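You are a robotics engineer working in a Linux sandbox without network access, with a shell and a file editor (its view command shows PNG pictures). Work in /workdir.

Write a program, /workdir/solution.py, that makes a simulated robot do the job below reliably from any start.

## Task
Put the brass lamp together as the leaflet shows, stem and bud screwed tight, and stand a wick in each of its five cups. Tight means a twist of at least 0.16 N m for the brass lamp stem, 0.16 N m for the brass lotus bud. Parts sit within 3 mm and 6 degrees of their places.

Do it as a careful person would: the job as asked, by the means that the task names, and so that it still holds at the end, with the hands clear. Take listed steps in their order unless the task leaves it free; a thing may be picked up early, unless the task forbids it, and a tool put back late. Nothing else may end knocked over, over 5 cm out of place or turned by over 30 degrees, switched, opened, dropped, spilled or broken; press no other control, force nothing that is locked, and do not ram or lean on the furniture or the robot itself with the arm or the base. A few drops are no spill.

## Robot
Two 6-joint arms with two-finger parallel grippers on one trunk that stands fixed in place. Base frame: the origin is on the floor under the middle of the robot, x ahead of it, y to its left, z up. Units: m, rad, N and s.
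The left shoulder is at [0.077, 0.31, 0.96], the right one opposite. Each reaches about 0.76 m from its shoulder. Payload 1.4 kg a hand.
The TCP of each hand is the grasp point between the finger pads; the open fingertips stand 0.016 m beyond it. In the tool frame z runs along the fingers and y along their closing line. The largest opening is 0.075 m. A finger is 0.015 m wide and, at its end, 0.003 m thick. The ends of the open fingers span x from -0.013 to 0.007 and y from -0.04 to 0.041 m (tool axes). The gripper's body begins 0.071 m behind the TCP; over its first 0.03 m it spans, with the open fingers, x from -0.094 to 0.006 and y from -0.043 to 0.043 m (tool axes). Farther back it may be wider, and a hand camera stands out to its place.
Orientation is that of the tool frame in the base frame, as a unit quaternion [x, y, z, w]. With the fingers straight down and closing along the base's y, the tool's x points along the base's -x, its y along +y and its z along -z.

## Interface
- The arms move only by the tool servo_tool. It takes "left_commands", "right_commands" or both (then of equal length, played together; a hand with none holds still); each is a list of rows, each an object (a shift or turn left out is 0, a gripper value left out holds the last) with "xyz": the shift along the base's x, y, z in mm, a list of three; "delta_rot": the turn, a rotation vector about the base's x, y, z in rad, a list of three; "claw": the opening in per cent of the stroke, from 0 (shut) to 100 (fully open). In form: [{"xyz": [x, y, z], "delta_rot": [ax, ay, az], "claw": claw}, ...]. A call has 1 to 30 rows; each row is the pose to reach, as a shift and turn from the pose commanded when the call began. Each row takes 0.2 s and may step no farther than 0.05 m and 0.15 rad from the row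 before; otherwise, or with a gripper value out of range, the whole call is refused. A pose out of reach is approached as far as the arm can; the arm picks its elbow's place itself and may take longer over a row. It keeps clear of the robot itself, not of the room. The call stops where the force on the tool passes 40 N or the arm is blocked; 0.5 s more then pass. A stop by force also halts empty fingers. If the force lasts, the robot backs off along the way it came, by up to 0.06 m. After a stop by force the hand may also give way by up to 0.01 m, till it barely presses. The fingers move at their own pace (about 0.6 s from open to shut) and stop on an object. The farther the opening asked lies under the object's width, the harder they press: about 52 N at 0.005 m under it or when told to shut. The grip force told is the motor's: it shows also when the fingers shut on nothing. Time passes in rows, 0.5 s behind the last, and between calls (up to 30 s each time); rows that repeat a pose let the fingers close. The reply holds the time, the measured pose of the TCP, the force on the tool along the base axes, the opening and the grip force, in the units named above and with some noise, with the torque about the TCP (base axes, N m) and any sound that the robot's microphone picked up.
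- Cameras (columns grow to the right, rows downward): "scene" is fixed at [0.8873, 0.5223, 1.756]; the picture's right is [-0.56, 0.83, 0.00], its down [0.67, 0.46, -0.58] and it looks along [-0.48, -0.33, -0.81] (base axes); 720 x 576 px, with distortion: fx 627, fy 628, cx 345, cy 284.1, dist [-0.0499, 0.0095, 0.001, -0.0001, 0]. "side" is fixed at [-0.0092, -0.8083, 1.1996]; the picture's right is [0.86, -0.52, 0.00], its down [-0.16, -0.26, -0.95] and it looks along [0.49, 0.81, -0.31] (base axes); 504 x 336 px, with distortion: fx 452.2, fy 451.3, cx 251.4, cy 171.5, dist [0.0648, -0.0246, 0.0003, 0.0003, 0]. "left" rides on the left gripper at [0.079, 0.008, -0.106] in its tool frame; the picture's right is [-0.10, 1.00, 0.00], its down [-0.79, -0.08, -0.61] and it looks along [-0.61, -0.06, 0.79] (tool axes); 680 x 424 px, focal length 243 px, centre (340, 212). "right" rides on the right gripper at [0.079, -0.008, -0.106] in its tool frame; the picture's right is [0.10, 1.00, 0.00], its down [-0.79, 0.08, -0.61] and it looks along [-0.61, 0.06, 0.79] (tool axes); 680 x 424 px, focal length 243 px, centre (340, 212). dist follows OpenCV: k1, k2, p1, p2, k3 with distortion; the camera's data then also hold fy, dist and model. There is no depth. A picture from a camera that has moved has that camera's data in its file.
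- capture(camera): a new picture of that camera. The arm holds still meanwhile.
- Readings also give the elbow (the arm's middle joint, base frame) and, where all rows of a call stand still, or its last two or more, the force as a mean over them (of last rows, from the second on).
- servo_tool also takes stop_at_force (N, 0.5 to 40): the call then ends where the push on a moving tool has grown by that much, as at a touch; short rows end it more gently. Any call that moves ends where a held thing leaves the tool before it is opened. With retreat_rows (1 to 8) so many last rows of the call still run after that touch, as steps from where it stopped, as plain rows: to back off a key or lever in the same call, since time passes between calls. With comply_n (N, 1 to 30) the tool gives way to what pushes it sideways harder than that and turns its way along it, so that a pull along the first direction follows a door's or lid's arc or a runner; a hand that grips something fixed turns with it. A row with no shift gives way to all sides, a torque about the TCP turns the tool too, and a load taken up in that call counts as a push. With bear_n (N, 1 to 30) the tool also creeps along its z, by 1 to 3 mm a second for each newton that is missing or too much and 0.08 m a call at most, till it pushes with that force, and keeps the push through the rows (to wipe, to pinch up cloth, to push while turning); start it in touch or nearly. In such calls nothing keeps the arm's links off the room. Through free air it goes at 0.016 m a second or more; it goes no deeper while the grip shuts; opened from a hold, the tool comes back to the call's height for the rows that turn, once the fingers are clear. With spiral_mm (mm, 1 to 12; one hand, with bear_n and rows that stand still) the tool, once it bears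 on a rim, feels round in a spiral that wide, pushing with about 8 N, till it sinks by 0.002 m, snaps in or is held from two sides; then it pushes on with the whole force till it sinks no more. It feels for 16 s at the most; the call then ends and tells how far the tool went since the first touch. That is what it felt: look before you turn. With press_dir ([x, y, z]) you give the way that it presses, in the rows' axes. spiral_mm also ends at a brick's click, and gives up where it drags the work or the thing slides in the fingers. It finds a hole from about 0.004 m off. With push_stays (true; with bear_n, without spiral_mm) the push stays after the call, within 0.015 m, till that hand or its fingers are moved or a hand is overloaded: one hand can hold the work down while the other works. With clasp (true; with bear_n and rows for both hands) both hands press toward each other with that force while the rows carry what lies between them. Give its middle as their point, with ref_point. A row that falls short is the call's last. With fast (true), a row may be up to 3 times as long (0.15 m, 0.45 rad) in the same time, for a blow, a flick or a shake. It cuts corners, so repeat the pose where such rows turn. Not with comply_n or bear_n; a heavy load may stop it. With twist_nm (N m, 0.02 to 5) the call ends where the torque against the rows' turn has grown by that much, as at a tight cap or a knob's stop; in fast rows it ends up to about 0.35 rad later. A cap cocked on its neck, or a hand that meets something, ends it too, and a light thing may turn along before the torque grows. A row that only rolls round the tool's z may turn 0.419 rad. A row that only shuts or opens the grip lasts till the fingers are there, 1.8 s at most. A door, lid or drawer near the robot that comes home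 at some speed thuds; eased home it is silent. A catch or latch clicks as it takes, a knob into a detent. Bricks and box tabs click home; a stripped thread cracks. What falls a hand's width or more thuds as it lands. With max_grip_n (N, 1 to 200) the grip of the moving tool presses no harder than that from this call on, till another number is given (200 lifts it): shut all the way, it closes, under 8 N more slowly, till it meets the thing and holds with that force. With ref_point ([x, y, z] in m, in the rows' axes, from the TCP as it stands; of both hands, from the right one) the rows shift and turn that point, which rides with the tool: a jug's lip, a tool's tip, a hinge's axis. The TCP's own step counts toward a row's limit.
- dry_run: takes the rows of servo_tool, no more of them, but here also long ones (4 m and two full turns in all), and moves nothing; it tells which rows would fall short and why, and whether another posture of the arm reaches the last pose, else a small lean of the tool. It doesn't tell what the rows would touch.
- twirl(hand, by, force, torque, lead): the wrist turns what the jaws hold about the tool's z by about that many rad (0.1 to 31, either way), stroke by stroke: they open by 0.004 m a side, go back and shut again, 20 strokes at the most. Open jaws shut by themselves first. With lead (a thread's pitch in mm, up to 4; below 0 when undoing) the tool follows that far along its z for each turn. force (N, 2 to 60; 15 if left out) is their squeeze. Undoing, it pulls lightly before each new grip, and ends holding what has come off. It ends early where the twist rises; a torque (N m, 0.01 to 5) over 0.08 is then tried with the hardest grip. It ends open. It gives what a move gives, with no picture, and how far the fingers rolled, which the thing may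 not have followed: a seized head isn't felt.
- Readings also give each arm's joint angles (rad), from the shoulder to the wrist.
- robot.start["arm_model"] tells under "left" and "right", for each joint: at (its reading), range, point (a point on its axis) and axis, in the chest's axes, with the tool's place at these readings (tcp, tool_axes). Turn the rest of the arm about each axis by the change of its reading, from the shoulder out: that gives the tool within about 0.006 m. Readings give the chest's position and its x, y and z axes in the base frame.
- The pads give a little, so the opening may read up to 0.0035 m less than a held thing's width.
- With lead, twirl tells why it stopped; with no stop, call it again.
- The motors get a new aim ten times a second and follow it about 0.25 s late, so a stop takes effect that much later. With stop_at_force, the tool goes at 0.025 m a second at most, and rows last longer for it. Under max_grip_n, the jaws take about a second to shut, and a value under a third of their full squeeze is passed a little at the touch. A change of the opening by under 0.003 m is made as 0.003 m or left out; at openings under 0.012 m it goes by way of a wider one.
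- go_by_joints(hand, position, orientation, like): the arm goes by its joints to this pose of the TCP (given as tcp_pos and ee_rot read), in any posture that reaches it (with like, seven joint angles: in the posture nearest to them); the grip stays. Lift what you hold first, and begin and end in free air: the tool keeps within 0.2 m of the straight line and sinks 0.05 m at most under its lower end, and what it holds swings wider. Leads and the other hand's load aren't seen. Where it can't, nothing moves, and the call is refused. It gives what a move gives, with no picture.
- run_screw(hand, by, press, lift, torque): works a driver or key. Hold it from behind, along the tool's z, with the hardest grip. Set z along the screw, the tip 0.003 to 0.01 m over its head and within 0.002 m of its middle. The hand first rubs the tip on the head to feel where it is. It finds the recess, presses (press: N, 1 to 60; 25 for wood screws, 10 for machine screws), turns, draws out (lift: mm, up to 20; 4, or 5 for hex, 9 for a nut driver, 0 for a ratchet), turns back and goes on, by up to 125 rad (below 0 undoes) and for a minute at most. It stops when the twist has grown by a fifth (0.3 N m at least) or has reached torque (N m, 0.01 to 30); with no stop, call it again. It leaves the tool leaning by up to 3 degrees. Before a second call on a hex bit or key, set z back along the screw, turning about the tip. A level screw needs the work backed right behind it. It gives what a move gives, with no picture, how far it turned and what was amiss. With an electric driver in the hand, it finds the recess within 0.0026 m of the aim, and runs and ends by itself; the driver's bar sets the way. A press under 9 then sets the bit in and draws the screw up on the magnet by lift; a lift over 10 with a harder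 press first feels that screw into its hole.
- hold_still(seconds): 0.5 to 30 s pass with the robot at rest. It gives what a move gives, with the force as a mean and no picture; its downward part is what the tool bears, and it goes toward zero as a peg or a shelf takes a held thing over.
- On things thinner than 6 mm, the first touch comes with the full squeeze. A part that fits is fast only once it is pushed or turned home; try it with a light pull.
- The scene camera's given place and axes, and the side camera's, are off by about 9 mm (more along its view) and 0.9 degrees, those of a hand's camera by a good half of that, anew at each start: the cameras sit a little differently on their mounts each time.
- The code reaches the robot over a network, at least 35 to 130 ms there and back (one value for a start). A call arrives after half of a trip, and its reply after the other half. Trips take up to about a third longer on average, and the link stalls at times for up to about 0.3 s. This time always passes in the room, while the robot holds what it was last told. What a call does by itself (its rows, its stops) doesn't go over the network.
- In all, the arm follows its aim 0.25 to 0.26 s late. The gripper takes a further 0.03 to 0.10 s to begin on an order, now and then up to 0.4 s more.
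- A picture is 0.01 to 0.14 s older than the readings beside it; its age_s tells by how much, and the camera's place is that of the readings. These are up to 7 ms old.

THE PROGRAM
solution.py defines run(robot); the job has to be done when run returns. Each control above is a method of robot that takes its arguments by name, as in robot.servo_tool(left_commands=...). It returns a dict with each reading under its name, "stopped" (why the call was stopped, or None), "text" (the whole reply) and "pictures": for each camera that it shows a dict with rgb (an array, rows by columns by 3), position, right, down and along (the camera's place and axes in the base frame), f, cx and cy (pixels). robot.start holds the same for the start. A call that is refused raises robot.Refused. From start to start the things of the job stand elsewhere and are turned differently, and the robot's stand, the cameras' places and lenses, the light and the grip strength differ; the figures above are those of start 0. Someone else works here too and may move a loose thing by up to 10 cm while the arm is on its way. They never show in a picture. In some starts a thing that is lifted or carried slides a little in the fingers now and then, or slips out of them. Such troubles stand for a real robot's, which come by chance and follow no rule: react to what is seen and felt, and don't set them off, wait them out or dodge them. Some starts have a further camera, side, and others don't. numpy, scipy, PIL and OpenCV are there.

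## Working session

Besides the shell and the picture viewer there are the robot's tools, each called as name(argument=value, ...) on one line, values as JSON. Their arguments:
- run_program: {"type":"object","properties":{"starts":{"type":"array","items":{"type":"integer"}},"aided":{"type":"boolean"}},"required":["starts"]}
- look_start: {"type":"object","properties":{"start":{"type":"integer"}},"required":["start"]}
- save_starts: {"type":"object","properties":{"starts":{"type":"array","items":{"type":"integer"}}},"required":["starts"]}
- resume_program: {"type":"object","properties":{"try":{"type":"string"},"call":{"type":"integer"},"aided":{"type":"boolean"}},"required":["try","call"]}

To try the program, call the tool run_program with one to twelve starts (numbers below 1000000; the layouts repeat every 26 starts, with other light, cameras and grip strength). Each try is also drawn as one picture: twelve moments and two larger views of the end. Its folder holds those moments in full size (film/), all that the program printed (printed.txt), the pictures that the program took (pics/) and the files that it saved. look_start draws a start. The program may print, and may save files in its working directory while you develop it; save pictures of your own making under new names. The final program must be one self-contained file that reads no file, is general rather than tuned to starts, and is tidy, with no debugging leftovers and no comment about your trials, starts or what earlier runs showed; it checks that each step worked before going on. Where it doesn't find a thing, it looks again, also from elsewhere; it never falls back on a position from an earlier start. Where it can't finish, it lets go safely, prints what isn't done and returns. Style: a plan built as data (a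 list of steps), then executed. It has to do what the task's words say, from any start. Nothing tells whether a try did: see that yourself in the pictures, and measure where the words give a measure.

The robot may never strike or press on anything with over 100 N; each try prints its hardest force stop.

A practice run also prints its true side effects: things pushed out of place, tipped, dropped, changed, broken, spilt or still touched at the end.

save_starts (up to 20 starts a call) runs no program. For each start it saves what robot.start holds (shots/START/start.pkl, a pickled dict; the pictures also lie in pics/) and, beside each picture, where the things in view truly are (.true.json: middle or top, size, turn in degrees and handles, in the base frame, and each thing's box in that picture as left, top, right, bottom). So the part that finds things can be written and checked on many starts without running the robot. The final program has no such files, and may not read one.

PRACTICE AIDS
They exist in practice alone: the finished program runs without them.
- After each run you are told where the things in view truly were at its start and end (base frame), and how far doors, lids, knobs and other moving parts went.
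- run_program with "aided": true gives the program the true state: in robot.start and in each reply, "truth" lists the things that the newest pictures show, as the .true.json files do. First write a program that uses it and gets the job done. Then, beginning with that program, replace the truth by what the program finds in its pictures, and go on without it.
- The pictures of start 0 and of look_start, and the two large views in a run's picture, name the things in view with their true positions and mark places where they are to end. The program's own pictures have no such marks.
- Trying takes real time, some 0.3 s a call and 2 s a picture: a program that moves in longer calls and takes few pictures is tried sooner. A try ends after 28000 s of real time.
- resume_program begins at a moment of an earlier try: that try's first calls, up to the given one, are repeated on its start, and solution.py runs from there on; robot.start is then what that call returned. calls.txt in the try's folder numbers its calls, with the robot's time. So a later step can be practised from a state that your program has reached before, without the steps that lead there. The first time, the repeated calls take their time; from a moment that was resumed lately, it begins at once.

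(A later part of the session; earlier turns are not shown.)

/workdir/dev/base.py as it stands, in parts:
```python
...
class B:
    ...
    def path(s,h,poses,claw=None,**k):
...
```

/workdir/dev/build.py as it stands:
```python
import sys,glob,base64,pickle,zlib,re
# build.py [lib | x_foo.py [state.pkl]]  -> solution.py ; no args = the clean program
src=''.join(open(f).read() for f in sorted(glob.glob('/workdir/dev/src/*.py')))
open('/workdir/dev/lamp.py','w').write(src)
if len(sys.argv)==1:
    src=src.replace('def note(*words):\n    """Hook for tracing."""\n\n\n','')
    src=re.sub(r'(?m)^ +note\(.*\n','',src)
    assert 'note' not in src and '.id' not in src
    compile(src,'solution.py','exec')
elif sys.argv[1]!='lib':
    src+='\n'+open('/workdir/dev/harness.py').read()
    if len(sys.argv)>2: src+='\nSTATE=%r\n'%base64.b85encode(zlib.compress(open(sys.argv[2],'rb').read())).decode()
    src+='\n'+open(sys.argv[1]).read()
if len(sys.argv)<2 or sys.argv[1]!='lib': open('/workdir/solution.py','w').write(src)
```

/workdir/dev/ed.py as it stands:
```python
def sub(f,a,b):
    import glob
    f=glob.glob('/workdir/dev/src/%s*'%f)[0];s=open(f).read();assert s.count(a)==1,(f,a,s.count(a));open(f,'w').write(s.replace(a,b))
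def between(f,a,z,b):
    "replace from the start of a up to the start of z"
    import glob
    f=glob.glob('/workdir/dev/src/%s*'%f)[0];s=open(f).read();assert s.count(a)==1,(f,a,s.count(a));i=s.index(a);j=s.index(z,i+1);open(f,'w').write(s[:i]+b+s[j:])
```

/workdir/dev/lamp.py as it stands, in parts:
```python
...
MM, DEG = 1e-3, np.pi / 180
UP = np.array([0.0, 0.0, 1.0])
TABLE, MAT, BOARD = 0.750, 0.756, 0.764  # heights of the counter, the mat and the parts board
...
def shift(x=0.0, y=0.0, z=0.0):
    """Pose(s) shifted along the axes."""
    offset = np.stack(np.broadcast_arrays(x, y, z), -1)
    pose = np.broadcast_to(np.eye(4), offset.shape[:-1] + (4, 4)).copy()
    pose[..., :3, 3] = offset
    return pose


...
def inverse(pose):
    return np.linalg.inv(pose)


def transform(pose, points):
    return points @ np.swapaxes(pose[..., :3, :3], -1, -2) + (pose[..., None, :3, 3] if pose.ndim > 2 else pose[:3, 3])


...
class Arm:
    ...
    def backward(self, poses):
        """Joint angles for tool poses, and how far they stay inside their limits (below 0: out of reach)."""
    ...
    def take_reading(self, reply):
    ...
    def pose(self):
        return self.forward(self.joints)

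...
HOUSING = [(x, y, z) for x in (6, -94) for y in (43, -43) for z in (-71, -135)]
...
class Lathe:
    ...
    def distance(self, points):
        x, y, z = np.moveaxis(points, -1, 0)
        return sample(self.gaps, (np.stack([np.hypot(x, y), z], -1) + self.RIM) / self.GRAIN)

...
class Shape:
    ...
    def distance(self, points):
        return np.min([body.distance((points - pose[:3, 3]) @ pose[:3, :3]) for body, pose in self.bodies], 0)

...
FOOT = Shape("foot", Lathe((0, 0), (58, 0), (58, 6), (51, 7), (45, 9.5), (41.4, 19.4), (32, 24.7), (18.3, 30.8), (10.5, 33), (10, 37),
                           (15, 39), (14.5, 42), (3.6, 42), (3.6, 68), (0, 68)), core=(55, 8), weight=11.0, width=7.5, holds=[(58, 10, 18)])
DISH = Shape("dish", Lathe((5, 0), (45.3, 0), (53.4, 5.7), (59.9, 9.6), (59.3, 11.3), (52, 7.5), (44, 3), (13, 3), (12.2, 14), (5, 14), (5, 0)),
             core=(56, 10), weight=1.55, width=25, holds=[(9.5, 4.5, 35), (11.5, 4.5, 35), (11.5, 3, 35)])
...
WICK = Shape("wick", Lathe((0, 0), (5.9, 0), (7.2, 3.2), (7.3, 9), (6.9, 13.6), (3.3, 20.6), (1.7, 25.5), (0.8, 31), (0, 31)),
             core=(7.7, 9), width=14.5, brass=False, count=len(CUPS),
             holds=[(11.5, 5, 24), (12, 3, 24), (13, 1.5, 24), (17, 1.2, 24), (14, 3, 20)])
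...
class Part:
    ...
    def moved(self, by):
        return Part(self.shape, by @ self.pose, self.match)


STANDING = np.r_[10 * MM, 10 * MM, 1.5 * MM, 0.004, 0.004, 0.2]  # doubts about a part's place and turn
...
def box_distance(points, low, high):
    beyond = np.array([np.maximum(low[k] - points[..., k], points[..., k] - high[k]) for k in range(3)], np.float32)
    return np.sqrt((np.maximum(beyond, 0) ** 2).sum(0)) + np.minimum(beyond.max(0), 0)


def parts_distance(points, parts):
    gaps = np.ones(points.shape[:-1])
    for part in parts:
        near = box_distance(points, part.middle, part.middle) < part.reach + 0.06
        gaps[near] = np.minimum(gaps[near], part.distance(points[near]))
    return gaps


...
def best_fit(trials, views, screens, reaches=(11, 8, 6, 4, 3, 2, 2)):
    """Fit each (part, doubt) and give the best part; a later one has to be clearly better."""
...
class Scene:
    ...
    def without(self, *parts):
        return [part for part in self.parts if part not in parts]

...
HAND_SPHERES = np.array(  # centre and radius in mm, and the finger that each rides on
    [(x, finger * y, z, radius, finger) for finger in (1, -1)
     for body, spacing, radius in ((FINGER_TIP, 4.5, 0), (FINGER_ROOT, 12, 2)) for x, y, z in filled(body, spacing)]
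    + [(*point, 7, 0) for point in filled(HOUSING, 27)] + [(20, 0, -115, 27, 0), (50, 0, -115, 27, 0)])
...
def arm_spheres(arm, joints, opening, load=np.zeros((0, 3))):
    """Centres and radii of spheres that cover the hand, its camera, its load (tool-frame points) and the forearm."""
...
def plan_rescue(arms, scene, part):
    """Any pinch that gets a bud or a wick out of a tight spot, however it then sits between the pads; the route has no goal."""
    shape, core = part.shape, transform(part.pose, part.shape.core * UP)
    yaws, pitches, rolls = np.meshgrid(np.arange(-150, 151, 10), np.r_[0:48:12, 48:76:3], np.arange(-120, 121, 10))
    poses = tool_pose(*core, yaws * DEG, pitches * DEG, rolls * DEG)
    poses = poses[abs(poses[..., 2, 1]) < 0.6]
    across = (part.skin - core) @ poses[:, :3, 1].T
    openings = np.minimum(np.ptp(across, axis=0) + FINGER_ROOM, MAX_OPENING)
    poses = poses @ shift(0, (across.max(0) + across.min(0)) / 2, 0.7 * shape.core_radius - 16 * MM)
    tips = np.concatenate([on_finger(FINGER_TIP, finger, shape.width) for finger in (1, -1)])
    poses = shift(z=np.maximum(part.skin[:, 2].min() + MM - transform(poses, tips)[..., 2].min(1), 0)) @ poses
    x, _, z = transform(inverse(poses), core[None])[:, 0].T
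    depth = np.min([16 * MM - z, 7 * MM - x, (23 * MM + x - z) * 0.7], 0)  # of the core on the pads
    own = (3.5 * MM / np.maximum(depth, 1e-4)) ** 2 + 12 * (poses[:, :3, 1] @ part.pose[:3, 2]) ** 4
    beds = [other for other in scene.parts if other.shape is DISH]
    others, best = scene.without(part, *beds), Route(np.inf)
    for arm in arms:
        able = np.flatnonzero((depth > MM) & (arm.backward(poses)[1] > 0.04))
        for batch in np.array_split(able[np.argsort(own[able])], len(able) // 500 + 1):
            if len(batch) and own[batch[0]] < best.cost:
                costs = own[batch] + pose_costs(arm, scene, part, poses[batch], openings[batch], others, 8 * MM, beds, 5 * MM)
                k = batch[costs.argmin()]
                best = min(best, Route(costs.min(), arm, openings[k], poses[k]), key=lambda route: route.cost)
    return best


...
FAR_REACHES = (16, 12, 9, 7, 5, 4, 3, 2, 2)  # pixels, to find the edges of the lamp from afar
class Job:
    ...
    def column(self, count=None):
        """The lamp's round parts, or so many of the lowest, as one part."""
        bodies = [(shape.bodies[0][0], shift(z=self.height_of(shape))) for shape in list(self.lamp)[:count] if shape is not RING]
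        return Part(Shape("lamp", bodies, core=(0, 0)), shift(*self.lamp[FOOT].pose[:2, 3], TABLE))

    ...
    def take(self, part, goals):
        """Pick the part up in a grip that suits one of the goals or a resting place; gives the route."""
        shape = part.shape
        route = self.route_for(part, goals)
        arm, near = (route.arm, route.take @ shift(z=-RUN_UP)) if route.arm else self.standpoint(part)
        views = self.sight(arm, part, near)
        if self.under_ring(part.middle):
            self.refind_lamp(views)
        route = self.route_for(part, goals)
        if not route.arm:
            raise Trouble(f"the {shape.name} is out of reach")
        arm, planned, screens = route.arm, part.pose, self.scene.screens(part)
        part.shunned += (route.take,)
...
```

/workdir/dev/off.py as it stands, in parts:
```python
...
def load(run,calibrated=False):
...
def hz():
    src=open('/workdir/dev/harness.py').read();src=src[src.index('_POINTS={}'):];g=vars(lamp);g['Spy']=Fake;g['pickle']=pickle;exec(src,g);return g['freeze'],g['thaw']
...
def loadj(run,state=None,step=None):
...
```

```bash
cd /workdir/dev; export OMP_NUM_THREADS=1 OPENBLAS_NUM_THREADS=1; cat > scoop2.py <<'EOF'
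from off import *
import sys
job=hz()[1](open('/workdir/runs/029_start4/state_d130_167.pkl','rb').read(),None)[1];sc=job.scene
dish=job.lamp[DISH];print(dish.pose[:3,3])
for b in np.arange(0,360,30)*DEG:
  out=[]
  for r in (24,33):
    w=Part(WICK,shift(*transform(dish.pose,np.array([r*np.cos(b),r*np.sin(b),3])*MM)))
    sc.parts.append(w);t=time.time();R=plan_rescue(job.arms,sc,w);t=time.time()-t;sc.parts.remove(w)
    if not R.arm: out.append('r%2.0f none'%(r)+' '*60);continue
    c,rad=arm_spheres(R.arm,R.arm.backward(R.take[None])[0],R.opening)
    out.append('r%2.0f %s c%4.1f az%4.0f el%3.0f tilt%3.0f up%2.0f op%2.0f oth%3.0f dish%3.0f fix%3.0f %.1fs'%(r,R.arm.name[0],R.cost,np.arctan2(R.take[1,2],R.take[0,2])/DEG,np.arcsin(-R.take[2,2])/DEG,np.arcsin(R.take[2,1])/DEG,np.sign(R.take[2,0]),R.opening*1e3,1e3*(parts_distance(c,sc.without(dish))-rad).min(),1e3*(dish.distance(c)-rad).min(),1e3*(sc.distance(c,[])-rad).min(),t))
  print('%3.0f'%(b/DEG),' | '.join(out))
EOF
python scoop2.py; cat > /tmp/e2.py <<'EOF'
import sys; sys.path.insert(0,'/workdir/dev')
from ed import *
sub('60','''    shape, core = part.shape, transform(part.pose, part.shape.core * UP)
''','''    shape = part.shape
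    core = max(transform(part.pose, np.outer((shape.core, shape.core + 5 * MM), UP)), key=lambda point: point[2])
''')
EOF
python /tmp/e2.py; python build.py lib; python scoop2.py
```

```text
[0.415 0.219 0.792]
  0 r24 r c45.2 az  80 el 27 tilt  0 up-1 op24 oth -4 dish -4 fix -4 1.3s | r33 r c12.4 az 100 el 27 tilt-18 up-1 op26 oth  1 dish -1 fix  4 1.3s
 30 r24 none                                                             | r33 r c15.5 az 110 el 24 tilt-18 up-1 op26 oth -3 dish -1 fix 10 1.2s
 60 r24 none                                                             | r33 l c30.8 az   0 el 24 tilt  0 up-1 op24 oth -4 dish -1 fix -0 1.2s
 90 r24 r c34.4 az  10 el 21 tilt -9 up-1 op25 oth -4 dish -3 fix -4 1.2s | r33 r c15.4 az  10 el 24 tilt  0 up-1 op24 oth  1 dish -1 fix  2 1.2s
120 r24 r c25.1 az  30 el 21 tilt-19 up-1 op25 oth -3 dish -3 fix  2 1.3s | r33 r c 6.9 az  20 el 24 tilt -9 up-1 op24 oth  6 dish -1 fix  4 1.4s
150 r24 r c 6.3 az   0 el 27 tilt  9 up-1 op25 oth  1 dish -0 fix 11 1.4s | r33 r c 3.7 az  10 el 30 tilt -9 up-1 op25 oth  5 dish -0 fix 15 1.6s
180 r24 r c 2.9 az  10 el 27 tilt  0 up-1 op24 oth  5 dish  1 fix 10 1.6s | r33 r c 1.7 az  30 el 24 tilt  0 up-1 op24 oth  8 dish  1 fix  2 1.8s
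210 r24 r c 1.8 az  30 el 24 tilt  0 up-1 op24 oth  7 dish  1 fix  2 1.7s | r33 r c 1.5 az  40 el 24 tilt  0 up-1 op24 oth 11 dish  1 fix  2 1.5s
240 r24 r c 3.8 az  40 el 24 tilt -9 up-1 op25 oth  4 dish -0 fix  4 1.7s | r33 r c 2.8 az  50 el 24 tilt  9 up-1 op25 oth 11 dish -0 fix  3 2.1s
270 r24 r c 6.4 az  80 el 27 tilt-18 up-1 op25 oth  5 dish -1 fix  4 1.7s | r33 r c 1.8 az  80 el 30 tilt  0 up-1 op24 oth  7 dish  1 fix  4 2.0s
300 r24 r c 9.0 az 110 el 27 tilt -9 up-1 op25 oth  3 dish -0 fix -1 1.5s | r33 r c 3.8 az 110 el 30 tilt -9 up-1 op25 oth  6 dish -0 fix  7 1.8s
330 r24 r c14.6 az 110 el 30 tilt -9 up-1 op25 oth -2 dish -0 fix  7 1.3s | r33 r c 6.0 az 110 el 27 tilt-18 up-1 op26 oth  6 dish -1 fix  4 1.5s
[0.415 0.219 0.792]
  0 r24 l c17.9 az   0 el 33 tilt  0 up-1 op25 oth -4 dish  5 fix 29 1.3s | r33 r c 9.4 az 110 el 24 tilt-18 up-1 op26 oth -2 dish  0 fix  5 1.4s
 30 r24 none                                                             | r33 r c13.6 az 110 el 21 tilt-19 up-1 op26 oth -4 dish  0 fix  3 1.2s
 60 r24 none                                                             | r33 l c14.5 az   0 el 24 tilt  0 up-1 op24 oth -3 dish  2 fix  4 1.1s
 90 r24 r c27.2 az  10 el 21 tilt -9 up-1 op25 oth -4 dish -2 fix -1 1.2s | r33 r c11.6 az  10 el 24 tilt  0 up-1 op24 oth -0 dish  3 fix  6 1.2s
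120 r24 r c18.1 az  30 el 21 tilt-19 up-1 op25 oth -3 dish -1 fix  3 1.3s | r33 r c 2.7 az  20 el 24 tilt -9 up-1 op24 oth  6 dish  1 fix  7 1.3s
150 r24 r c 3.7 az   0 el 27 tilt  9 up-1 op25 oth  1 dish  3 fix 14 1.5s | r33 r c 1.3 az  10 el 30 tilt -9 up-1 op25 oth  6 dish  3 fix 15 1.7s
180 r24 r c 1.5 az  10 el 27 tilt  0 up-1 op24 oth  5 dish  5 fix 14 1.7s | r33 r c 0.8 az  30 el 24 tilt  0 up-1 op24 oth  8 dish  5 fix  6 1.4s
210 r24 r c 0.9 az  30 el 24 tilt  0 up-1 op24 oth  8 dish  5 fix  6 1.5s | r33 r c 0.5 az  40 el 24 tilt  0 up-1 op24 oth 13 dish  5 fix  6 1.3s
240 r24 r c 1.4 az  50 el 27 tilt -9 up-1 op25 oth  6 dish  3 fix  6 1.8s | r33 r c 0.6 az  50 el 24 tilt  9 up-1 op25 oth 12 dish  3 fix  6 1.5s
270 r24 r c 2.9 az  80 el 27 tilt-18 up-1 op25 oth  6 dish  1 fix  5 1.8s | r33 r c 0.7 az  80 el 30 tilt  0 up-1 op24 oth 10 dish  5 fix  8 1.7s
300 r24 r c 3.9 az 110 el 27 tilt -9 up-1 op25 oth  2 dish  3 fix  1 1.6s | r33 r c 1.6 az 110 el 27 tilt -9 up-1 op25 oth 10 dish  3 fix  1 1.9s
330 r24 r c 7.6 az 110 el 27 tilt -9 up-1 op25 oth -2 dish  2 fix  1 1.4s | r33 r c 3.6 az 110 el 27 tilt-18 up-1 op26 oth  5 dish  0 fix  5 1.5s
```

```bash
cd /workdir/dev; cat slips.py | head -40; cat x_drop.py; for r in ../runs/02[3-8]_*; do echo "$(basename $r): $(grep -c . $r/printed.txt) $(grep -h 'slipped\|no longer\|moved\|Not done' $r/printed.txt | cut -c1-70 | sort | uniq -c | tr -s ' ' | tr '\n' ';')"; done
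```

```text
from off import *
for run in sorted(r for b in sys.argv[1:] for r in glob.glob('/workdir/runs/%s*'%b)):
    if not os.path.exists(run+'/log.pkl'): continue
    L=pickle.load(open(run+'/log.pkl','rb'));C=L['calls'];g=None
    for l in open(run+'/out.txt'):
        w=l.split()
        if len(w)>2 and w[1]=='gripped': g=(int(w[0][1:-1]),w[2])
        if len(w)>2 and w[1]=='TROUBLE' and ('left the tool' in l or 'slipped' in l) and 'tight' not in l:
            n=int(w[0][1:-1]);k,r=C[n-1][1:];h='left' if 'left_commands' in k else 'right';tcp=np.array(r[h+'_tcp_pos'])
            T=[t for m in range(n,min(n+9,len(C))) for t in (C[m][2].get('truth') or []) if t['name'].endswith(g[1])][-5 if g[1]=='wick' else -1:]
            t=min(T,key=lambda t:norm(np.array(t['centre'])-tcp)) if T else None
            print(run[-11:],g[1],'calls',n-g[0],'dt %.0f'%(r['time']-C[g[0]-1][2]['time']),'t %.0f'%r['time'],'moved',tcp-C[g[0]-1][2][h+'_tcp_pos'],'z %.2f'%tcp[2],t and (np.array(t['centre'])-tcp,t['tilt']))
_send=Arm.send; _take=Job.take
_D=dict(count=None,seen=set(),rng=None)
CHANCE={'dish':.45,'stem':.6,'ring':.6,'bud':.6,'wick':.15}
def _take2(self,part,goals):
    _D['count']=None
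    r=_take(self,part,goals);name=part.shape.name
    if _D['rng'] is None: _D['rng']=np.random.default_rng(int(abs(self.arms[0].offset).sum()*1e7))
    if (name=='wick' or name not in _D['seen']) and _D['rng'].random()<CHANCE[name]: _D['count']=int(_D['rng'].choice([0,0,0,1,1,2]))
    _D['seen'].add(name)
    return r
def _send2(arm,aims,opening=None,**o):
    if arm.held and opening is None and len(aims)>3 and _D['count'] is not None:
        _D['count']-=1
        if _D['count']<0:
            _D['count']=None;k=int(_D['rng'].integers(2,len(aims)+1));n=arm.held.shape.name
            aims=list(aims[:k]);_send(arm,aims[:-2] or aims[:1]);_send(arm,aims[-2:]+aims[-1:]*2,arm.width+.012)
            note('INJECT',n,(arm.pose@arm.held.pose)[:3,3],'tilt %.0f'%(arm.held.moved(arm.pose).tilt/DEG))
            _send(arm,aims[-1:]*3);_send(arm,aims[-1:],0)
            raise Trouble('test drop of the '+n)
    _send(arm,aims,opening,**o)
Arm.send=_send2;Job.take=_take2
def main(robot):
    first=0
    if 'STATE' in globals():
        first,job=restore(robot)
        if 'PATCH' in globals(): first=PATCH(job,first)
    else: job=Job(robot)
    for number in range(first,min(len(PLAN),LAST)):
        note('STEP',PLAN[number][0],'t=%s'%(_CALLS[-1][2].get('time') if _CALLS else 0))
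        if not carry_out(job,*PLAN[number]):
            print('FAILED',PLAN[number][0]);note('FAILED');return
        checkpoint('s%d'%(number+1),(number+1,job))
    note('DONE t=%s'%_CALLS[-1][2].get('time'))
LAST=99
run=guarded(main)
023_start1: 3 
023_start12: 12  1 put the ring on the stem: the ring has been moved; 2 see that all wicks stand: the wick has been moved; 2 stand wick 5 in a cup: the wick has been moved;
023_start14: 0 
023_start2: 0 
023_start20: 6  1 stand the stem on the foot: the stem is no longer there; 1 stand wick 2 in a cup: the wick has been moved; 2 stand wick 5 in a cup: the wick has been moved;
023_start3: 9  1 stand the bud on the stem: the bud has been moved; 1 stand the bud on the stem: the bud is no longer there;
023_start4: 9 
023_start5: 9  3 stand the stem on the foot: the stem is no longer there;
023_start8: 2  1 stand the bud on the stem: the bud is no longer there;
023_start9: 6  1 stand wick 1 in a cup: the wick has been moved; 3 stand wick 5 in a cup: the wick has been moved;
024_start1: 1 
024_start19: 4 
024_start22: 2 
024_start3: 14  1 put the ring on the stem: the ring has been moved; 3 stand wick 5 in a cup: the wick has been moved; 3 stand wick 5 in a cup: the wick is no longer there;
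024_start35: 1 
024_start4: 18  3 stand wick 5 in a cup: the wick has been moved; 5 stand wick 5 in a cup: the wick is no longer there;
024_start40: 1  1 stand the bud on the stem: the bud is no longer there;
024_start5: 1 
025_start3: 0 
025_start59: 3  1 put the dish on the foot: the dish is no longer there;
025_start65: 0 
025_start70: 2 
025_start73: 1 
026_start4: 0 
026_start54: 1 
026_start57: 3  1 stand the bud on the stem: the bud has been moved;
026_start61: 3  1 put the dish on the foot: the dish is no longer there;
026_start62: 2 
026_start63: 2 
026_start69: 1 
026_start72: 0 
026_start74: 2 
026_start75: 0 
027_start102: 17  2 stand the stem on the foot: the stem is no longer there;
027_start78: 24  1 stand the bud on the stem: the bud has been moved; 2 stand wick 4 in a cup: the wick has been moved; 1 stand wick 4 in a cup: the wick is no longer there;
027_start79: 25  1 put the ring on the stem: the ring has been moved; 1 stand wick 5 in a cup: the wick is no longer there;
027_start83: 18  5 stand wick 5 in a cup: the wick has been moved; 4 stand wick 5 in a cup: the wick is no longer there;
027_start84: 23  2 stand wick 5 in a cup: the wick has been moved;
027_start86: 19 
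027_start90: 17  3 put the ring on the stem: the ring is no longer there;
027_start92: 17 
027_start93: 2 
027_start94: 4  1 stand the bud on the stem: the bud has been moved;
028_start104: 38  1 Not done: see that all wicks stand; draw the hands back; 1 put the dish on the foot: the dish is no longer there; 1 stand wick 1 in a cup: the wick is no longer there; 2 stand wick 5 in a cup: the wick has slipped out;
028_start105: 3 
028_start110: 5 
028_start112: 4 
028_start116: 6 
028_start118: 8 
028_start119: 3 
028_start120: 3 
028_start123: 3 
028_start128: 4 
```

```bash
cd /workdir/dev; export OMP_NUM_THREADS=1; for r in ../runs/028_*; do echo "== $(basename $r)"; cut -c1-150 $r/printed.txt | uniq -c; done; for r in ../runs/026_* ../runs/025_*; do echo "== $(basename $r): $(grep -h TROUBLE $r/out.txt | cut -c1-130 | tr '\n' ';')"; done
```

```text
== 028_start104
      1 put the dish on the foot: the dish is no longer there
      1 The stem is tight: it resists with 0.41 N m.
      1 stand the bud on the stem: the arm was stopped: stopped in row 7 (right hand): the held thing left the tool; the commanded pose is now the measured on
      1 The bud is tight: it resists with 0.45 N m.
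      1 stand wick 1 in a cup: the arm was stopped: stopped in row 1 (right hand): the held thing left the tool; the commanded pose is now the measured one
      1 stand wick 1 in a cup: the wick is no longer there
      1 stand wick 1 in a cup: the wick is out of reach
      1 stand wick 1 in a cup: a pose is out of reach
      1 stand wick 5 in a cup: there is no free path
      1 stand wick 5 in a cup: the arm was stopped: stopped in row 7 (right hand): the held thing left the tool; the commanded pose is now the measured one
      1 stand wick 5 in a cup: the wick is out of reach
      1 stand wick 5 in a cup: there is no free path
      1 stand wick 5 in a cup: the hand is blocked
      1 stand wick 5 in a cup: there is no free path
      2 stand wick 5 in a cup: the wick has slipped out
      2 stand wick 5 in a cup: the wick isn't between the fingers
      3 stand wick 5 in a cup: the hand is blocked
      1 see that all wicks stand: a wick doesn't stand right
      1 see that all wicks stand: the wick is out of reach
      1 see that all wicks stand: the arm was stopped: stopped in row 11 (left hand): the held thing left the tool; the commanded pose is now the measured one
      1 see that all wicks stand: a wick doesn't stand right
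      1 see that all wicks stand: the arm was stopped: stopped in row 3 (left hand): the held thing left the tool; the commanded pose is now the measured one
      1 see that all wicks stand: a wick doesn't stand right
      1 see that all wicks stand: the wick isn't between the fingers
      1 see that all wicks stand: the arm was stopped: stopped in row 6 (left hand): the held thing left the tool; the commanded pose is now the measured one
      8 see that all wicks stand: the wick is out of reach
      1 Not done: see that all wicks stand; draw the hands back
== 028_start105
      1 The stem is tight: it resists with 0.62 N m.
      1 The bud is tight: it resists with 0.50 N m.
      1 The lamp is put together, with a wick in each cup.
== 028_start110
      1 The stem is tight: it resists with 0.49 N m.
      1 The bud is tight: it resists with 0.55 N m.
      1 stand wick 1 in a cup: the wick doesn't go down
      1 stand wick 1 in a cup: the wick can't be put down in this grip
      1 The lamp is put together, with a wick in each cup.
== 028_start112
      1 put the dish on the foot: the arm was stopped: stopped in row 8 (left hand): the held thing left the tool; the commanded pose is now the measured one
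      1 The stem is tight: it resists with 0.29 N m.
      1 The bud is tight: it resists with 0.46 N m.
      1 The lamp is put together, with a wick in each cup.
== 028_start116
      1 The stem is tight: it resists with 0.60 N m.
      2 put the ring on the stem: the ring can't be put down in this grip
      1 screw the bud tight: there is no free path
      1 The bud is tight: it resists with 0.52 N m.
      1 The lamp is put together, with a wick in each cup.
== 028_start118
      1 put the dish on the foot: the arm was stopped: stopped in row 6 (left hand): the held thing left the tool; the commanded pose is now the measured one
      1 The stem is tight: it resists with 0.42 N m.
      1 put the ring on the stem: the arm was stopped: stopped in row 5 (left hand): the held thing left the tool; the commanded pose is now the measured one
      1 The bud is tight: it resists with 0.46 N m.
      1 stand wick 4 in a cup: the arm was stopped: stopped in row 10 (left hand): the held thing left the tool; the commanded pose is now the measured one
      1 see that all wicks stand: a wick doesn't stand right
      1 see that all wicks stand: the wick doesn't go down
      1 The lamp is put together, with a wick in each cup.
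== 028_start119
      1 The stem is tight: it resists with 0.56 N m.
      1 The bud is tight: it resists with 0.59 N m.
      1 The lamp is put together, with a wick in each cup.
== 028_start120
      1 The stem is tight: it resists with 0.55 N m.
      1 The bud is tight: it resists with 0.50 N m.
      1 The lamp is put together, with a wick in each cup.
== 028_start123
      1 The stem is tight: it resists with 0.55 N m.
      1 The bud is tight: it resists with 0.51 N m.
      1 The lamp is put together, with a wick in each cup.
== 028_start128
      1 The stem is tight: it resists with 0.44 N m.
      1 The bud is tight: it resists with 0.49 N m.
      1 stand wick 2 in a cup: the wick is out of reach
      1 The lamp is put together, with a wick in each cup.
== 026_start4: 
== 026_start54: [77] TROUBLE stand the stem on the foot the arm was stopped: stopped in row 5 (left hand): the held thing left the tool; the comma;
== 026_start57: [110] TROUBLE screw the stem tight there is no free path;[122] TROUBLE screw the stem tight there is no free path;[265] TROUBLE stand the bud on the stem the bud has been moved;
== 026_start61: [50] TROUBLE put the dish on the foot the arm was stopped: stopped in row 9 (right hand): the held thing left the tool; the comman;[69] TROUBLE put the dish on the foot the dish is no longer there;[333] TROUBLE screw the bud tight a pose is out of reach;
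== 026_start62: [431] TROUBLE stand wick 1 in a cup the arm was stopped: row 2 (row 2: the arm would meet the robot's body; short by 0.007 m and 0;[555] TROUBLE stand wick 5 in a cup the hand is blocked;
== 026_start63: [624] TROUBLE stand wick 1 in a cup the wick can't be put down in this grip;[626] TROUBLE stand wick 1 in a cup the wick can't be put down in this grip;
== 026_start69: [476] TROUBLE stand wick 1 in a cup a pose is out of reach;
== 026_start72: 
== 026_start74: [685] TROUBLE stand wick 2 in a cup the wick can't be put down in this grip;[687] TROUBLE stand wick 2 in a cup the wick can't be put down in this grip;
== 026_start75: 
== 025_start3: 
== 025_start59: [47] TROUBLE put the dish on the foot the dish is no longer there;[471] TROUBLE stand wick 1 in a cup the wick can't be put down in this grip;[473] TROUBLE stand wick 1 in a cup the wick can't be put down in this grip;
== 025_start65: 
== 025_start70: [256] TROUBLE stand the bud on the stem the bud can't be put down in this grip;[258] TROUBLE stand the bud on the stem the bud can't be put down in this grip;
== 025_start73: [505] TROUBLE stand wick 1 in a cup the arm was stopped: row 3 (row 3: the arm would meet the robot's body; short by 0.009 m and 0;
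```

```bash
cd /workdir/dev; export OMP_NUM_THREADS=1; python - <<'EOF'
import pickle
L=pickle.load(open('/workdir/runs/029_start4/log.pkl','rb'));last={}
for i,(n,k,o) in enumerate(L['calls']):
    for t in o.get('truth') or []:
        if any(s in t['name'] for s in('foot','dish','ring','stem','bud')):
            v=(tuple(t['centre']),t.get('yaw'),t.get('tilt'))
            if last.get(t['name'])!=v: print(i+1,t['name'],v);last[t['name']]=v
EOF
```

```text
1 brass lamp foot ((0.422, 0.215, 0.784), 168.0, 0)
1 brass drip dish ((0.422, 0.215, 0.799), -77.0, 0)
1 five-cup lamp ring ((0.418, 0.212, 0.914), -50.0, 0)
1 brass lamp stem ((0.422, 0.215, 0.869), -80.0, 0)
1 brass lotus bud ((0.422, 0.215, 0.948), -110.0, 0)
35 brass lamp foot ((0.423, 0.216, 0.785), 168.0, 1)
35 brass drip dish ((0.422, 0.215, 0.8), -77.0, 1)
35 five-cup lamp ring ((0.42, 0.214, 0.915), -50.0, 1)
35 brass lamp stem ((0.423, 0.217, 0.87), -80.0, 1)
35 brass lotus bud ((0.424, 0.217, 0.949), -110.0, 1)
36 brass drip dish ((0.423, 0.216, 0.8), -77.0, 1)
36 five-cup lamp ring ((0.421, 0.215, 0.915), -50.0, 1)
36 brass lamp stem ((0.424, 0.218, 0.871), -80.0, 1)
36 brass lotus bud ((0.426, 0.219, 0.95), -110.0, 1)
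37 brass drip dish ((0.423, 0.215, 0.8), -77.0, 1)
37 brass lamp stem ((0.424, 0.217, 0.871), -80.0, 1)
37 brass lotus bud ((0.426, 0.218, 0.949), -110.0, 1)
38 brass lamp foot ((0.423, 0.217, 0.786), 168.0, 3)
38 brass drip dish ((0.423, 0.217, 0.801), -77.0, 3)
38 five-cup lamp ring ((0.422, 0.219, 0.916), -50.0, 3)
38 brass lamp stem ((0.425, 0.221, 0.872), -80.0, 3)
38 brass lotus bud ((0.427, 0.224, 0.95), -110.0, 3)
39 brass lamp foot ((0.422, 0.216, 0.785), 168.0, 1)
39 brass drip dish ((0.422, 0.216, 0.8), -78.0, 1)
39 five-cup lamp ring ((0.419, 0.215, 0.915), -51.0, 1)
39 brass lamp stem ((0.423, 0.218, 0.87), -81.0, 1)
39 brass lotus bud ((0.423, 0.219, 0.949), -110.0, 1)
40 brass lamp foot ((0.422, 0.216, 0.784), 168.0, 0)
40 brass drip dish ((0.422, 0.215, 0.799), -78.0, 0)
40 five-cup lamp ring ((0.418, 0.213, 0.914), -51.0, 0)
40 brass lamp stem ((0.422, 0.216, 0.869), -81.0, 0)
40 brass lotus bud ((0.422, 0.216, 0.948), -110.0, 0)
104 brass lamp foot ((0.422, 0.217, 0.785), 168.0, 1)
104 brass drip dish ((0.422, 0.216, 0.8), -78.0, 1)
104 five-cup lamp ring ((0.419, 0.216, 0.915), -50.0, 1)
104 brass lamp stem ((0.423, 0.218, 0.87), -80.0, 1)
104 brass lotus bud ((0.423, 0.219, 0.949), -110.0, 1)
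105 brass lamp foot ((0.423, 0.217, 0.785), 168.0, 2)
105 brass drip dish ((0.422, 0.217, 0.8), -77.0, 2)
105 five-cup lamp ring ((0.42, 0.217, 0.915), -50.0, 2)
105 brass lamp stem ((0.423, 0.219, 0.871), -80.0, 2)
105 brass lotus bud ((0.424, 0.221, 0.949), -109.0, 2)
106 five-cup lamp ring ((0.42, 0.217, 0.915), -49.0, 2)
106 brass lotus bud ((0.424, 0.222, 0.949), -109.0, 2)
107 brass lamp foot ((0.423, 0.217, 0.785), 168.0, 1)
107 brass drip dish ((0.422, 0.216, 0.8), -77.0, 1)
107 five-cup lamp ring ((0.419, 0.216, 0.915), -49.0, 1)
107 brass lamp stem ((0.423, 0.218, 0.87), -80.0, 1)
107 brass lotus bud ((0.423, 0.22, 0.949), -109.0, 1)
108 five-cup lamp ring ((0.419, 0.215, 0.915), -48.0, 1)
108 brass lotus bud ((0.423, 0.219, 0.949), -108.0, 1)
109 brass lamp foot ((0.423, 0.216, 0.784), 168.0, 0)
109 brass drip dish ((0.422, 0.215, 0.799), -77.0, 0)
109 five-cup lamp ring ((0.419, 0.213, 0.914), -48.0, 0)
109 brass lamp stem ((0.423, 0.216, 0.869), -79.0, 0)
109 brass lotus bud ((0.423, 0.216, 0.948), -108.0, 0)
187 brass lamp foot ((0.425, 0.215, 0.786), 171.0, 2)
187 brass drip dish ((0.425, 0.214, 0.801), -74.0, 2)
187 five-cup lamp ring ((0.426, 0.215, 0.916), -45.0, 2)
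187 brass lamp stem ((0.428, 0.217, 0.872), -77.0, 2)
187 brass lotus bud ((0.43, 0.219, 0.95), -105.0, 2)
188 brass lamp foot ((0.425, 0.214, 0.785), 172.0, 1)
188 brass drip dish ((0.425, 0.213, 0.8), -74.0, 1)
188 five-cup lamp ring ((0.423, 0.212, 0.915), -45.0, 1)
188 brass lamp stem ((0.426, 0.215, 0.871), -76.0, 1)
188 brass lotus bud ((0.427, 0.217, 0.949), -105.0, 1)
189 brass lamp foot ((0.425, 0.213, 0.784), 172.0, 0)
189 brass drip dish ((0.425, 0.212, 0.799), -73.0, 0)
189 five-cup lamp ring ((0.422, 0.209, 0.914), -44.0, 0)
189 brass lamp stem ((0.425, 0.213, 0.87), -75.0, 0)
189 brass lotus bud ((0.426, 0.213, 0.949), -104.0, 0)
190 brass lamp foot ((0.425, 0.213, 0.784), 173.0, 0)
190 brass lamp stem ((0.425, 0.213, 0.869), -75.0, 0)
190 brass lotus bud ((0.425, 0.213, 0.948), -104.0, 0)
208 brass lamp foot ((0.421, 0.219, 0.784), 164.0, 0)
208 brass drip dish ((0.421, 0.219, 0.799), -82.0, 0)
208 five-cup lamp ring ((0.417, 0.217, 0.914), -53.0, 0)
208 brass lamp stem ((0.421, 0.219, 0.869), -84.0, 0)
208 brass lotus bud ((0.421, 0.219, 0.948), -113.0, 0)
211 brass lamp foot ((0.421, 0.22, 0.784), 163.0, 0)
211 brass lamp stem ((0.421, 0.22, 0.869), -84.0, 0)
211 brass lotus bud ((0.421, 0.22, 0.948), -113.0, 0)
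212 five-cup lamp ring ((0.417, 0.217, 0.914), -54.0, 0)
220 brass lamp foot ((0.422, 0.221, 0.786), 163.0, 2)
220 brass drip dish ((0.422, 0.221, 0.801), -82.0, 2)
220 five-cup lamp ring ((0.421, 0.223, 0.916), -54.0, 2)
220 brass lamp stem ((0.424, 0.224, 0.871), -85.0, 2)
220 brass lotus bud ((0.426, 0.227, 0.95), -114.0, 2)
221 brass drip dish ((0.422, 0.221, 0.801), -83.0, 2)
222 brass lamp foot ((0.422, 0.222, 0.786), 162.0, 2)
223 brass lamp foot ((0.421, 0.221, 0.784), 162.0, 0)
223 brass drip dish ((0.42, 0.22, 0.799), -83.0, 0)
223 five-cup lamp ring ((0.417, 0.218, 0.914), -55.0, 0)
223 brass lamp stem ((0.421, 0.221, 0.869), -85.0, 0)
223 brass lotus bud ((0.421, 0.221, 0.948), -114.0, 0)
```

```bash
cd /workdir/dev; export OMP_NUM_THREADS=1; python - <<'EOF'
import pickle,re
for run in ['026_start4','026_start72','026_start75','026_start69']:
    L=pickle.load(open(f'/workdir/runs/{run}/log.pkl','rb'));last=None
    notes={}
    for l in open(f'/workdir/runs/{run}/out.txt'):
        m=re.match(r'\[(\d+)\] turn (\S+) (\S+)',l)
        if m: notes[int(m[1])]=m[2]+' '+m[3]
    o=[]
    for i,(n,k,r) in enumerate(L['calls']):
        for t in r.get('truth') or []:
            if 'foot' in t['name']:
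                v=(tuple(t['centre'][:2]),t.get('yaw'))
                if last!=v and (last is None or abs(v[1]-last[1])>0): o.append('%d %s %s'%(i+1,v,notes.get(i+1,'')));last=v
    print(run,o,[ (k,v) for k,v in notes.items() if float(v.split()[1])>.15])
EOF
```

```text
026_start4 ['1 ((0.422, 0.216), 169.0) ', '161 ((0.422, 0.215), 168.0) '] [(193, '19.7 0.54'), (442, '38.6 0.51')]
026_start72 ['1 ((0.522, 0.095), -61.0) '] [(243, '19.9 0.31'), (250, '20.4 0.33'), (656, '38.4 0.34'), (663, '38.8 0.42')]
026_start75 ['1 ((0.389, 0.142), 95.0) ', '196 ((0.389, 0.142), 94.0) 19.6 0.56', '428 ((0.389, 0.143), 93.0) 38.6 0.47'] [(189, '19.2 0.39'), (196, '19.6 0.56'), (427, '38.1 0.18'), (428, '38.6 0.47')]
026_start69 ['1 ((0.518, 0.326), 170.0) ', '466 ((0.516, 0.327), 163.0) 38.6 0.60'] [(198, '19.4 0.46'), (465, '38.2 0.22'), (466, '38.6 0.60')]
```

```bash
cd /workdir/runs; for r in 026_start4 026_start75 026_start69 026_start62 026_start63; do echo $r; grep -B1 -h "turn [0-9.]* 0\.[2-9]" $r/out.txt | grep turn; grep -h strokes $r/out.txt; done; grep -n "twist\|N m" 026_start69/printed.txt | head
```

```text
026_start4
[193] turn 19.7 0.54 [  1.  -1.   1.  -5. -10.  53.] [ 2.3 -1.8  2.3] 22.6
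[441] turn 38.1 0.12 [  0.  -2.   1. -14.  -4.  16.] [-2.1  0.1  0.9] 25.9
[442] turn 38.6 0.51 [-0. -1.  0. -8. -1. 46.] [-7.  -1.9 -0.3] 25.6
[101] strokes left 110 [[ 0.      0.2588 -0.9659]
[273] strokes left 130 [[ 0.1664  0.1983 -0.9659]
026_start75
[188] turn 18.8 0.06 [ 1. -1.  0. -4. -1.  5.] [ 2.1 -1.7  1.5] 22.7
[189] turn 19.2 0.39 [ 0. -2.  0. -8.  2. 38.] [ 1.  -3.8  0.6] 22.7
[196] turn 19.6 0.56 [  0.  -2.   1. -16.  -8.  62.] [ 1.7 -1.7  2.4] 23.0
[427] turn 38.1 0.18 [-1.  0. -0. -3.  6. 24.] [-2.6  0.   0.4] 25.6
[428] turn 38.6 0.47 [-1. -1. -1. -8.  6. 51.] [-3.1 -0.9 -0.3] 25.6
[97] strokes left 100 [[ 0.0449  0.2549 -0.9659]
[258] strokes left 130 [[ 0.1983  0.1664 -0.9659]
026_start69
[198] turn 19.4 0.46 [ -0.   0.   1. -10. -10.  49.] [ 2.8 -2.3  2.9] 23.2
[465] turn 38.2 0.22 [ 0.  1.  0. -0. -5. 25.] [ 3.3 -0.6  2.8] 25.8
[466] turn 38.6 0.60 [ -2.   1.   0. -15.   6.  59.] [ 2.7 -2.5  3.3] 25.5
[96] strokes left 90 [[ 0.171   0.4698 -0.866 ]
[258] strokes left 80 [[ 0.25    0.433  -0.866 ]
026_start62
[184] turn 18.8 -0.02 [ 0. -0.  0. -1. -1. -2.] [-2.  -3.2  0.2] 22.5
[185] turn 19.2 0.24 [  1.  -1.   0. -23.  -4.  29.] [ 1.2 -3.1  0.4] 22.5
[192] turn 19.6 0.31 [  1.   3.   1.   4. -28.  30.] [5.4 3.4 0.9] 22.1
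[412] turn 37.9 0.01 [-0. -0.  0. -4.  1.  7.] [-2.5  0.6  0.6] 25.7
[413] turn 38.4 0.20 [-0. -0.  0. -7.  5. 27.] [-3.6  0.2 -0.4] 25.7
[420] turn 38.9 0.46 [ 2. -0.  1. -6. -6. 49.] [ 0.9 -3.1  1.5] 25.6
[96] strokes right 100 [[-0.1228  0.6964 -0.7071]
[258] strokes left 110 [[ 0.2241  0.1294 -0.9659]
026_start63
[243] turn 19.4 0.21 [-0. -0.  1. -1. -0. 27.] [ 3.2 -1.8  0.7] 23.1
[244] turn 19.9 0.30 [  1.  -2.   1. -10.  -3.  34.] [ 4.1 -1.   1.5] 22.7
[251] turn 20.4 0.44 [  3.   0.   0. -11.  -8.  52.] [ 4.  -1.   2.5] 22.5
[601] turn 38.2 0.03 [-0.  0.  0. -1. -2.  5.] [ 1.9 -0.8  0.9] 25.6
[602] turn 38.7 0.48 [ -0.  -0.   0. -14.  -2.  41.] [-0.4 -0.7  1.4] 25.5
[98] strokes left 60 [[ 0.1983  0.1664 -0.9659]
[332] strokes left 60 [[ 0.383   0.3214 -0.866 ]
```

```bash
cd /workdir/dev; export OMP_NUM_THREADS=1; cat > /tmp/blk2.py <<'EOF'
import sys; sys.path.insert(0,'/workdir/dev')
from off import *
L,job,V=loadj('029_start4',state='/workdir/runs/029_start4/state_d130_167.pkl');sc=job.scene;arms={a.name:a for a in job.arms}
H=np.array(HOUSING)*MM
for c,h in [(35,'right'),(36,'right'),(37,'right'),(104,'right'),(106,'right'),(187,'left'),(208,'right'),(220,'right')]:
    rep=L['calls'][c-1][2];a=arms[h];a.take_reading(rep)
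    vi=max(i for i,v in enumerate(V) if v.call<c);v=V[vi];col=job.column();col=best_fit([(col,STANDING)],V[vi-2:vi+1],[],FAR_REACHES)
    d=col.pose[:3,3]-np.r_[job.lamp[FOOT].pose[:2,3],TABLE];P=[p.moved(shift(*d)) for p in [*job.lamp.values(),*job.cups.values()]]
    o=[]
    for p in P:
        q=transform(inverse(a.pose),p.skin);g=box_distance(q,H.min(0),H.max(0))
        if g.min()<.02: o.append('%s %.1f %s'%(p.shape.name,g.min()*1e3,(q[g.argmin()]*1e3).round(0)))
    print(c,o)
EOF
python /tmp/blk2.py; python -c "
from lamp import *
print(len(HAND_SPHERES));print(HAND_SPHERES[HAND_SPHERES[:,3]==7][:,:3].round(0).tolist())"
```

```text
35 ['ring 12.1 [-84. -16. -59.]', 'wick 15.4 [-97. -12. -56.]', 'wick 19.6 [-93.  39. -51.]']
36 ['ring 11.5 [-83. -19. -59.]', 'wick 14.6 [-96. -21. -56.]']
37 ['ring 11.3 [-87. -17. -60.]', 'wick 14.7 [-93. -15. -56.]']
104 ['ring 13.9 [-85. -31. -57.]', 'wick 16.5 [-98. -28. -55.]']
106 ['ring 11.9 [-86. -30. -59.]', 'wick 14.8 [-99. -26. -57.]', 'wick 18.3 [-95.  25. -53.]']
187 ['ring 0.1 [-80.  -3. -71.]', 'wick 4.2 [-86.  -1. -67.]']
208 ['ring 11.9 [-58. -55. -75.]', 'wick 17.4 [-56. -60. -70.]', 'wick 20.0 [-91. -33. -51.]']
220 ['ring 10.0 [-91. -35. -61.]', 'wick 13.9 [-96. -31. -57.]', 'wick 17.7 [-96.  26. -54.]']
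231
[[6.0, 43.0, -71.0], [6.0, 43.0, -135.0], [6.0, -43.0, -71.0], [6.0, -43.0, -135.0], [-94.0, 43.0, -71.0], [-94.0, 43.0, -135.0], [-94.0, -43.0, -71.0], [-94.0, -43.0, -135.0], [6.0, 43.0, -99.0], [6.0, 14.0, -71.0], [6.0, -14.0, -71.0], [6.0, 8.0, -97.0], [6.0, -14.0, -114.0], [-22.0, 43.0, -71.0], [-50.0, 43.0, -71.0], [-35.0, 43.0, -97.0], [-58.0, 43.0, -112.0], [-27.0, 14.0, -71.0], [-48.0, -3.0, -71.0], [-68.0, -21.0, -71.0], [-35.0, 8.0, -97.0], [-56.0, -10.0, -110.0], [6.0, 14.0, -135.0], [-17.0, 43.0, -120.0], [-40.0, 43.0, -135.0], [-22.0, 19.0, -135.0], [-43.0, 1.0, -135.0], [-66.0, -19.0, -135.0], [6.0, -43.0, -99.0], [-22.0, -19.0, -71.0], [-66.0, 19.0, -71.0], [-63.0, 17.0, -115.0], [-35.0, -43.0, -71.0], [-38.0, -43.0, -99.0], [-61.0, -43.0, -114.0], [-22.0, -19.0, -117.0], [-68.0, -43.0, -87.0], [-22.0, -43.0, -135.0], [-94.0, 43.0, -99.0], [-94.0, 14.0, -71.0], [-94.0, 8.0, -97.0], [-94.0, -14.0, -114.0], [-94.0, -21.0, -87.0], [-94.0, 14.0, -135.0], [-94.0, -43.0, -104.0]]
```

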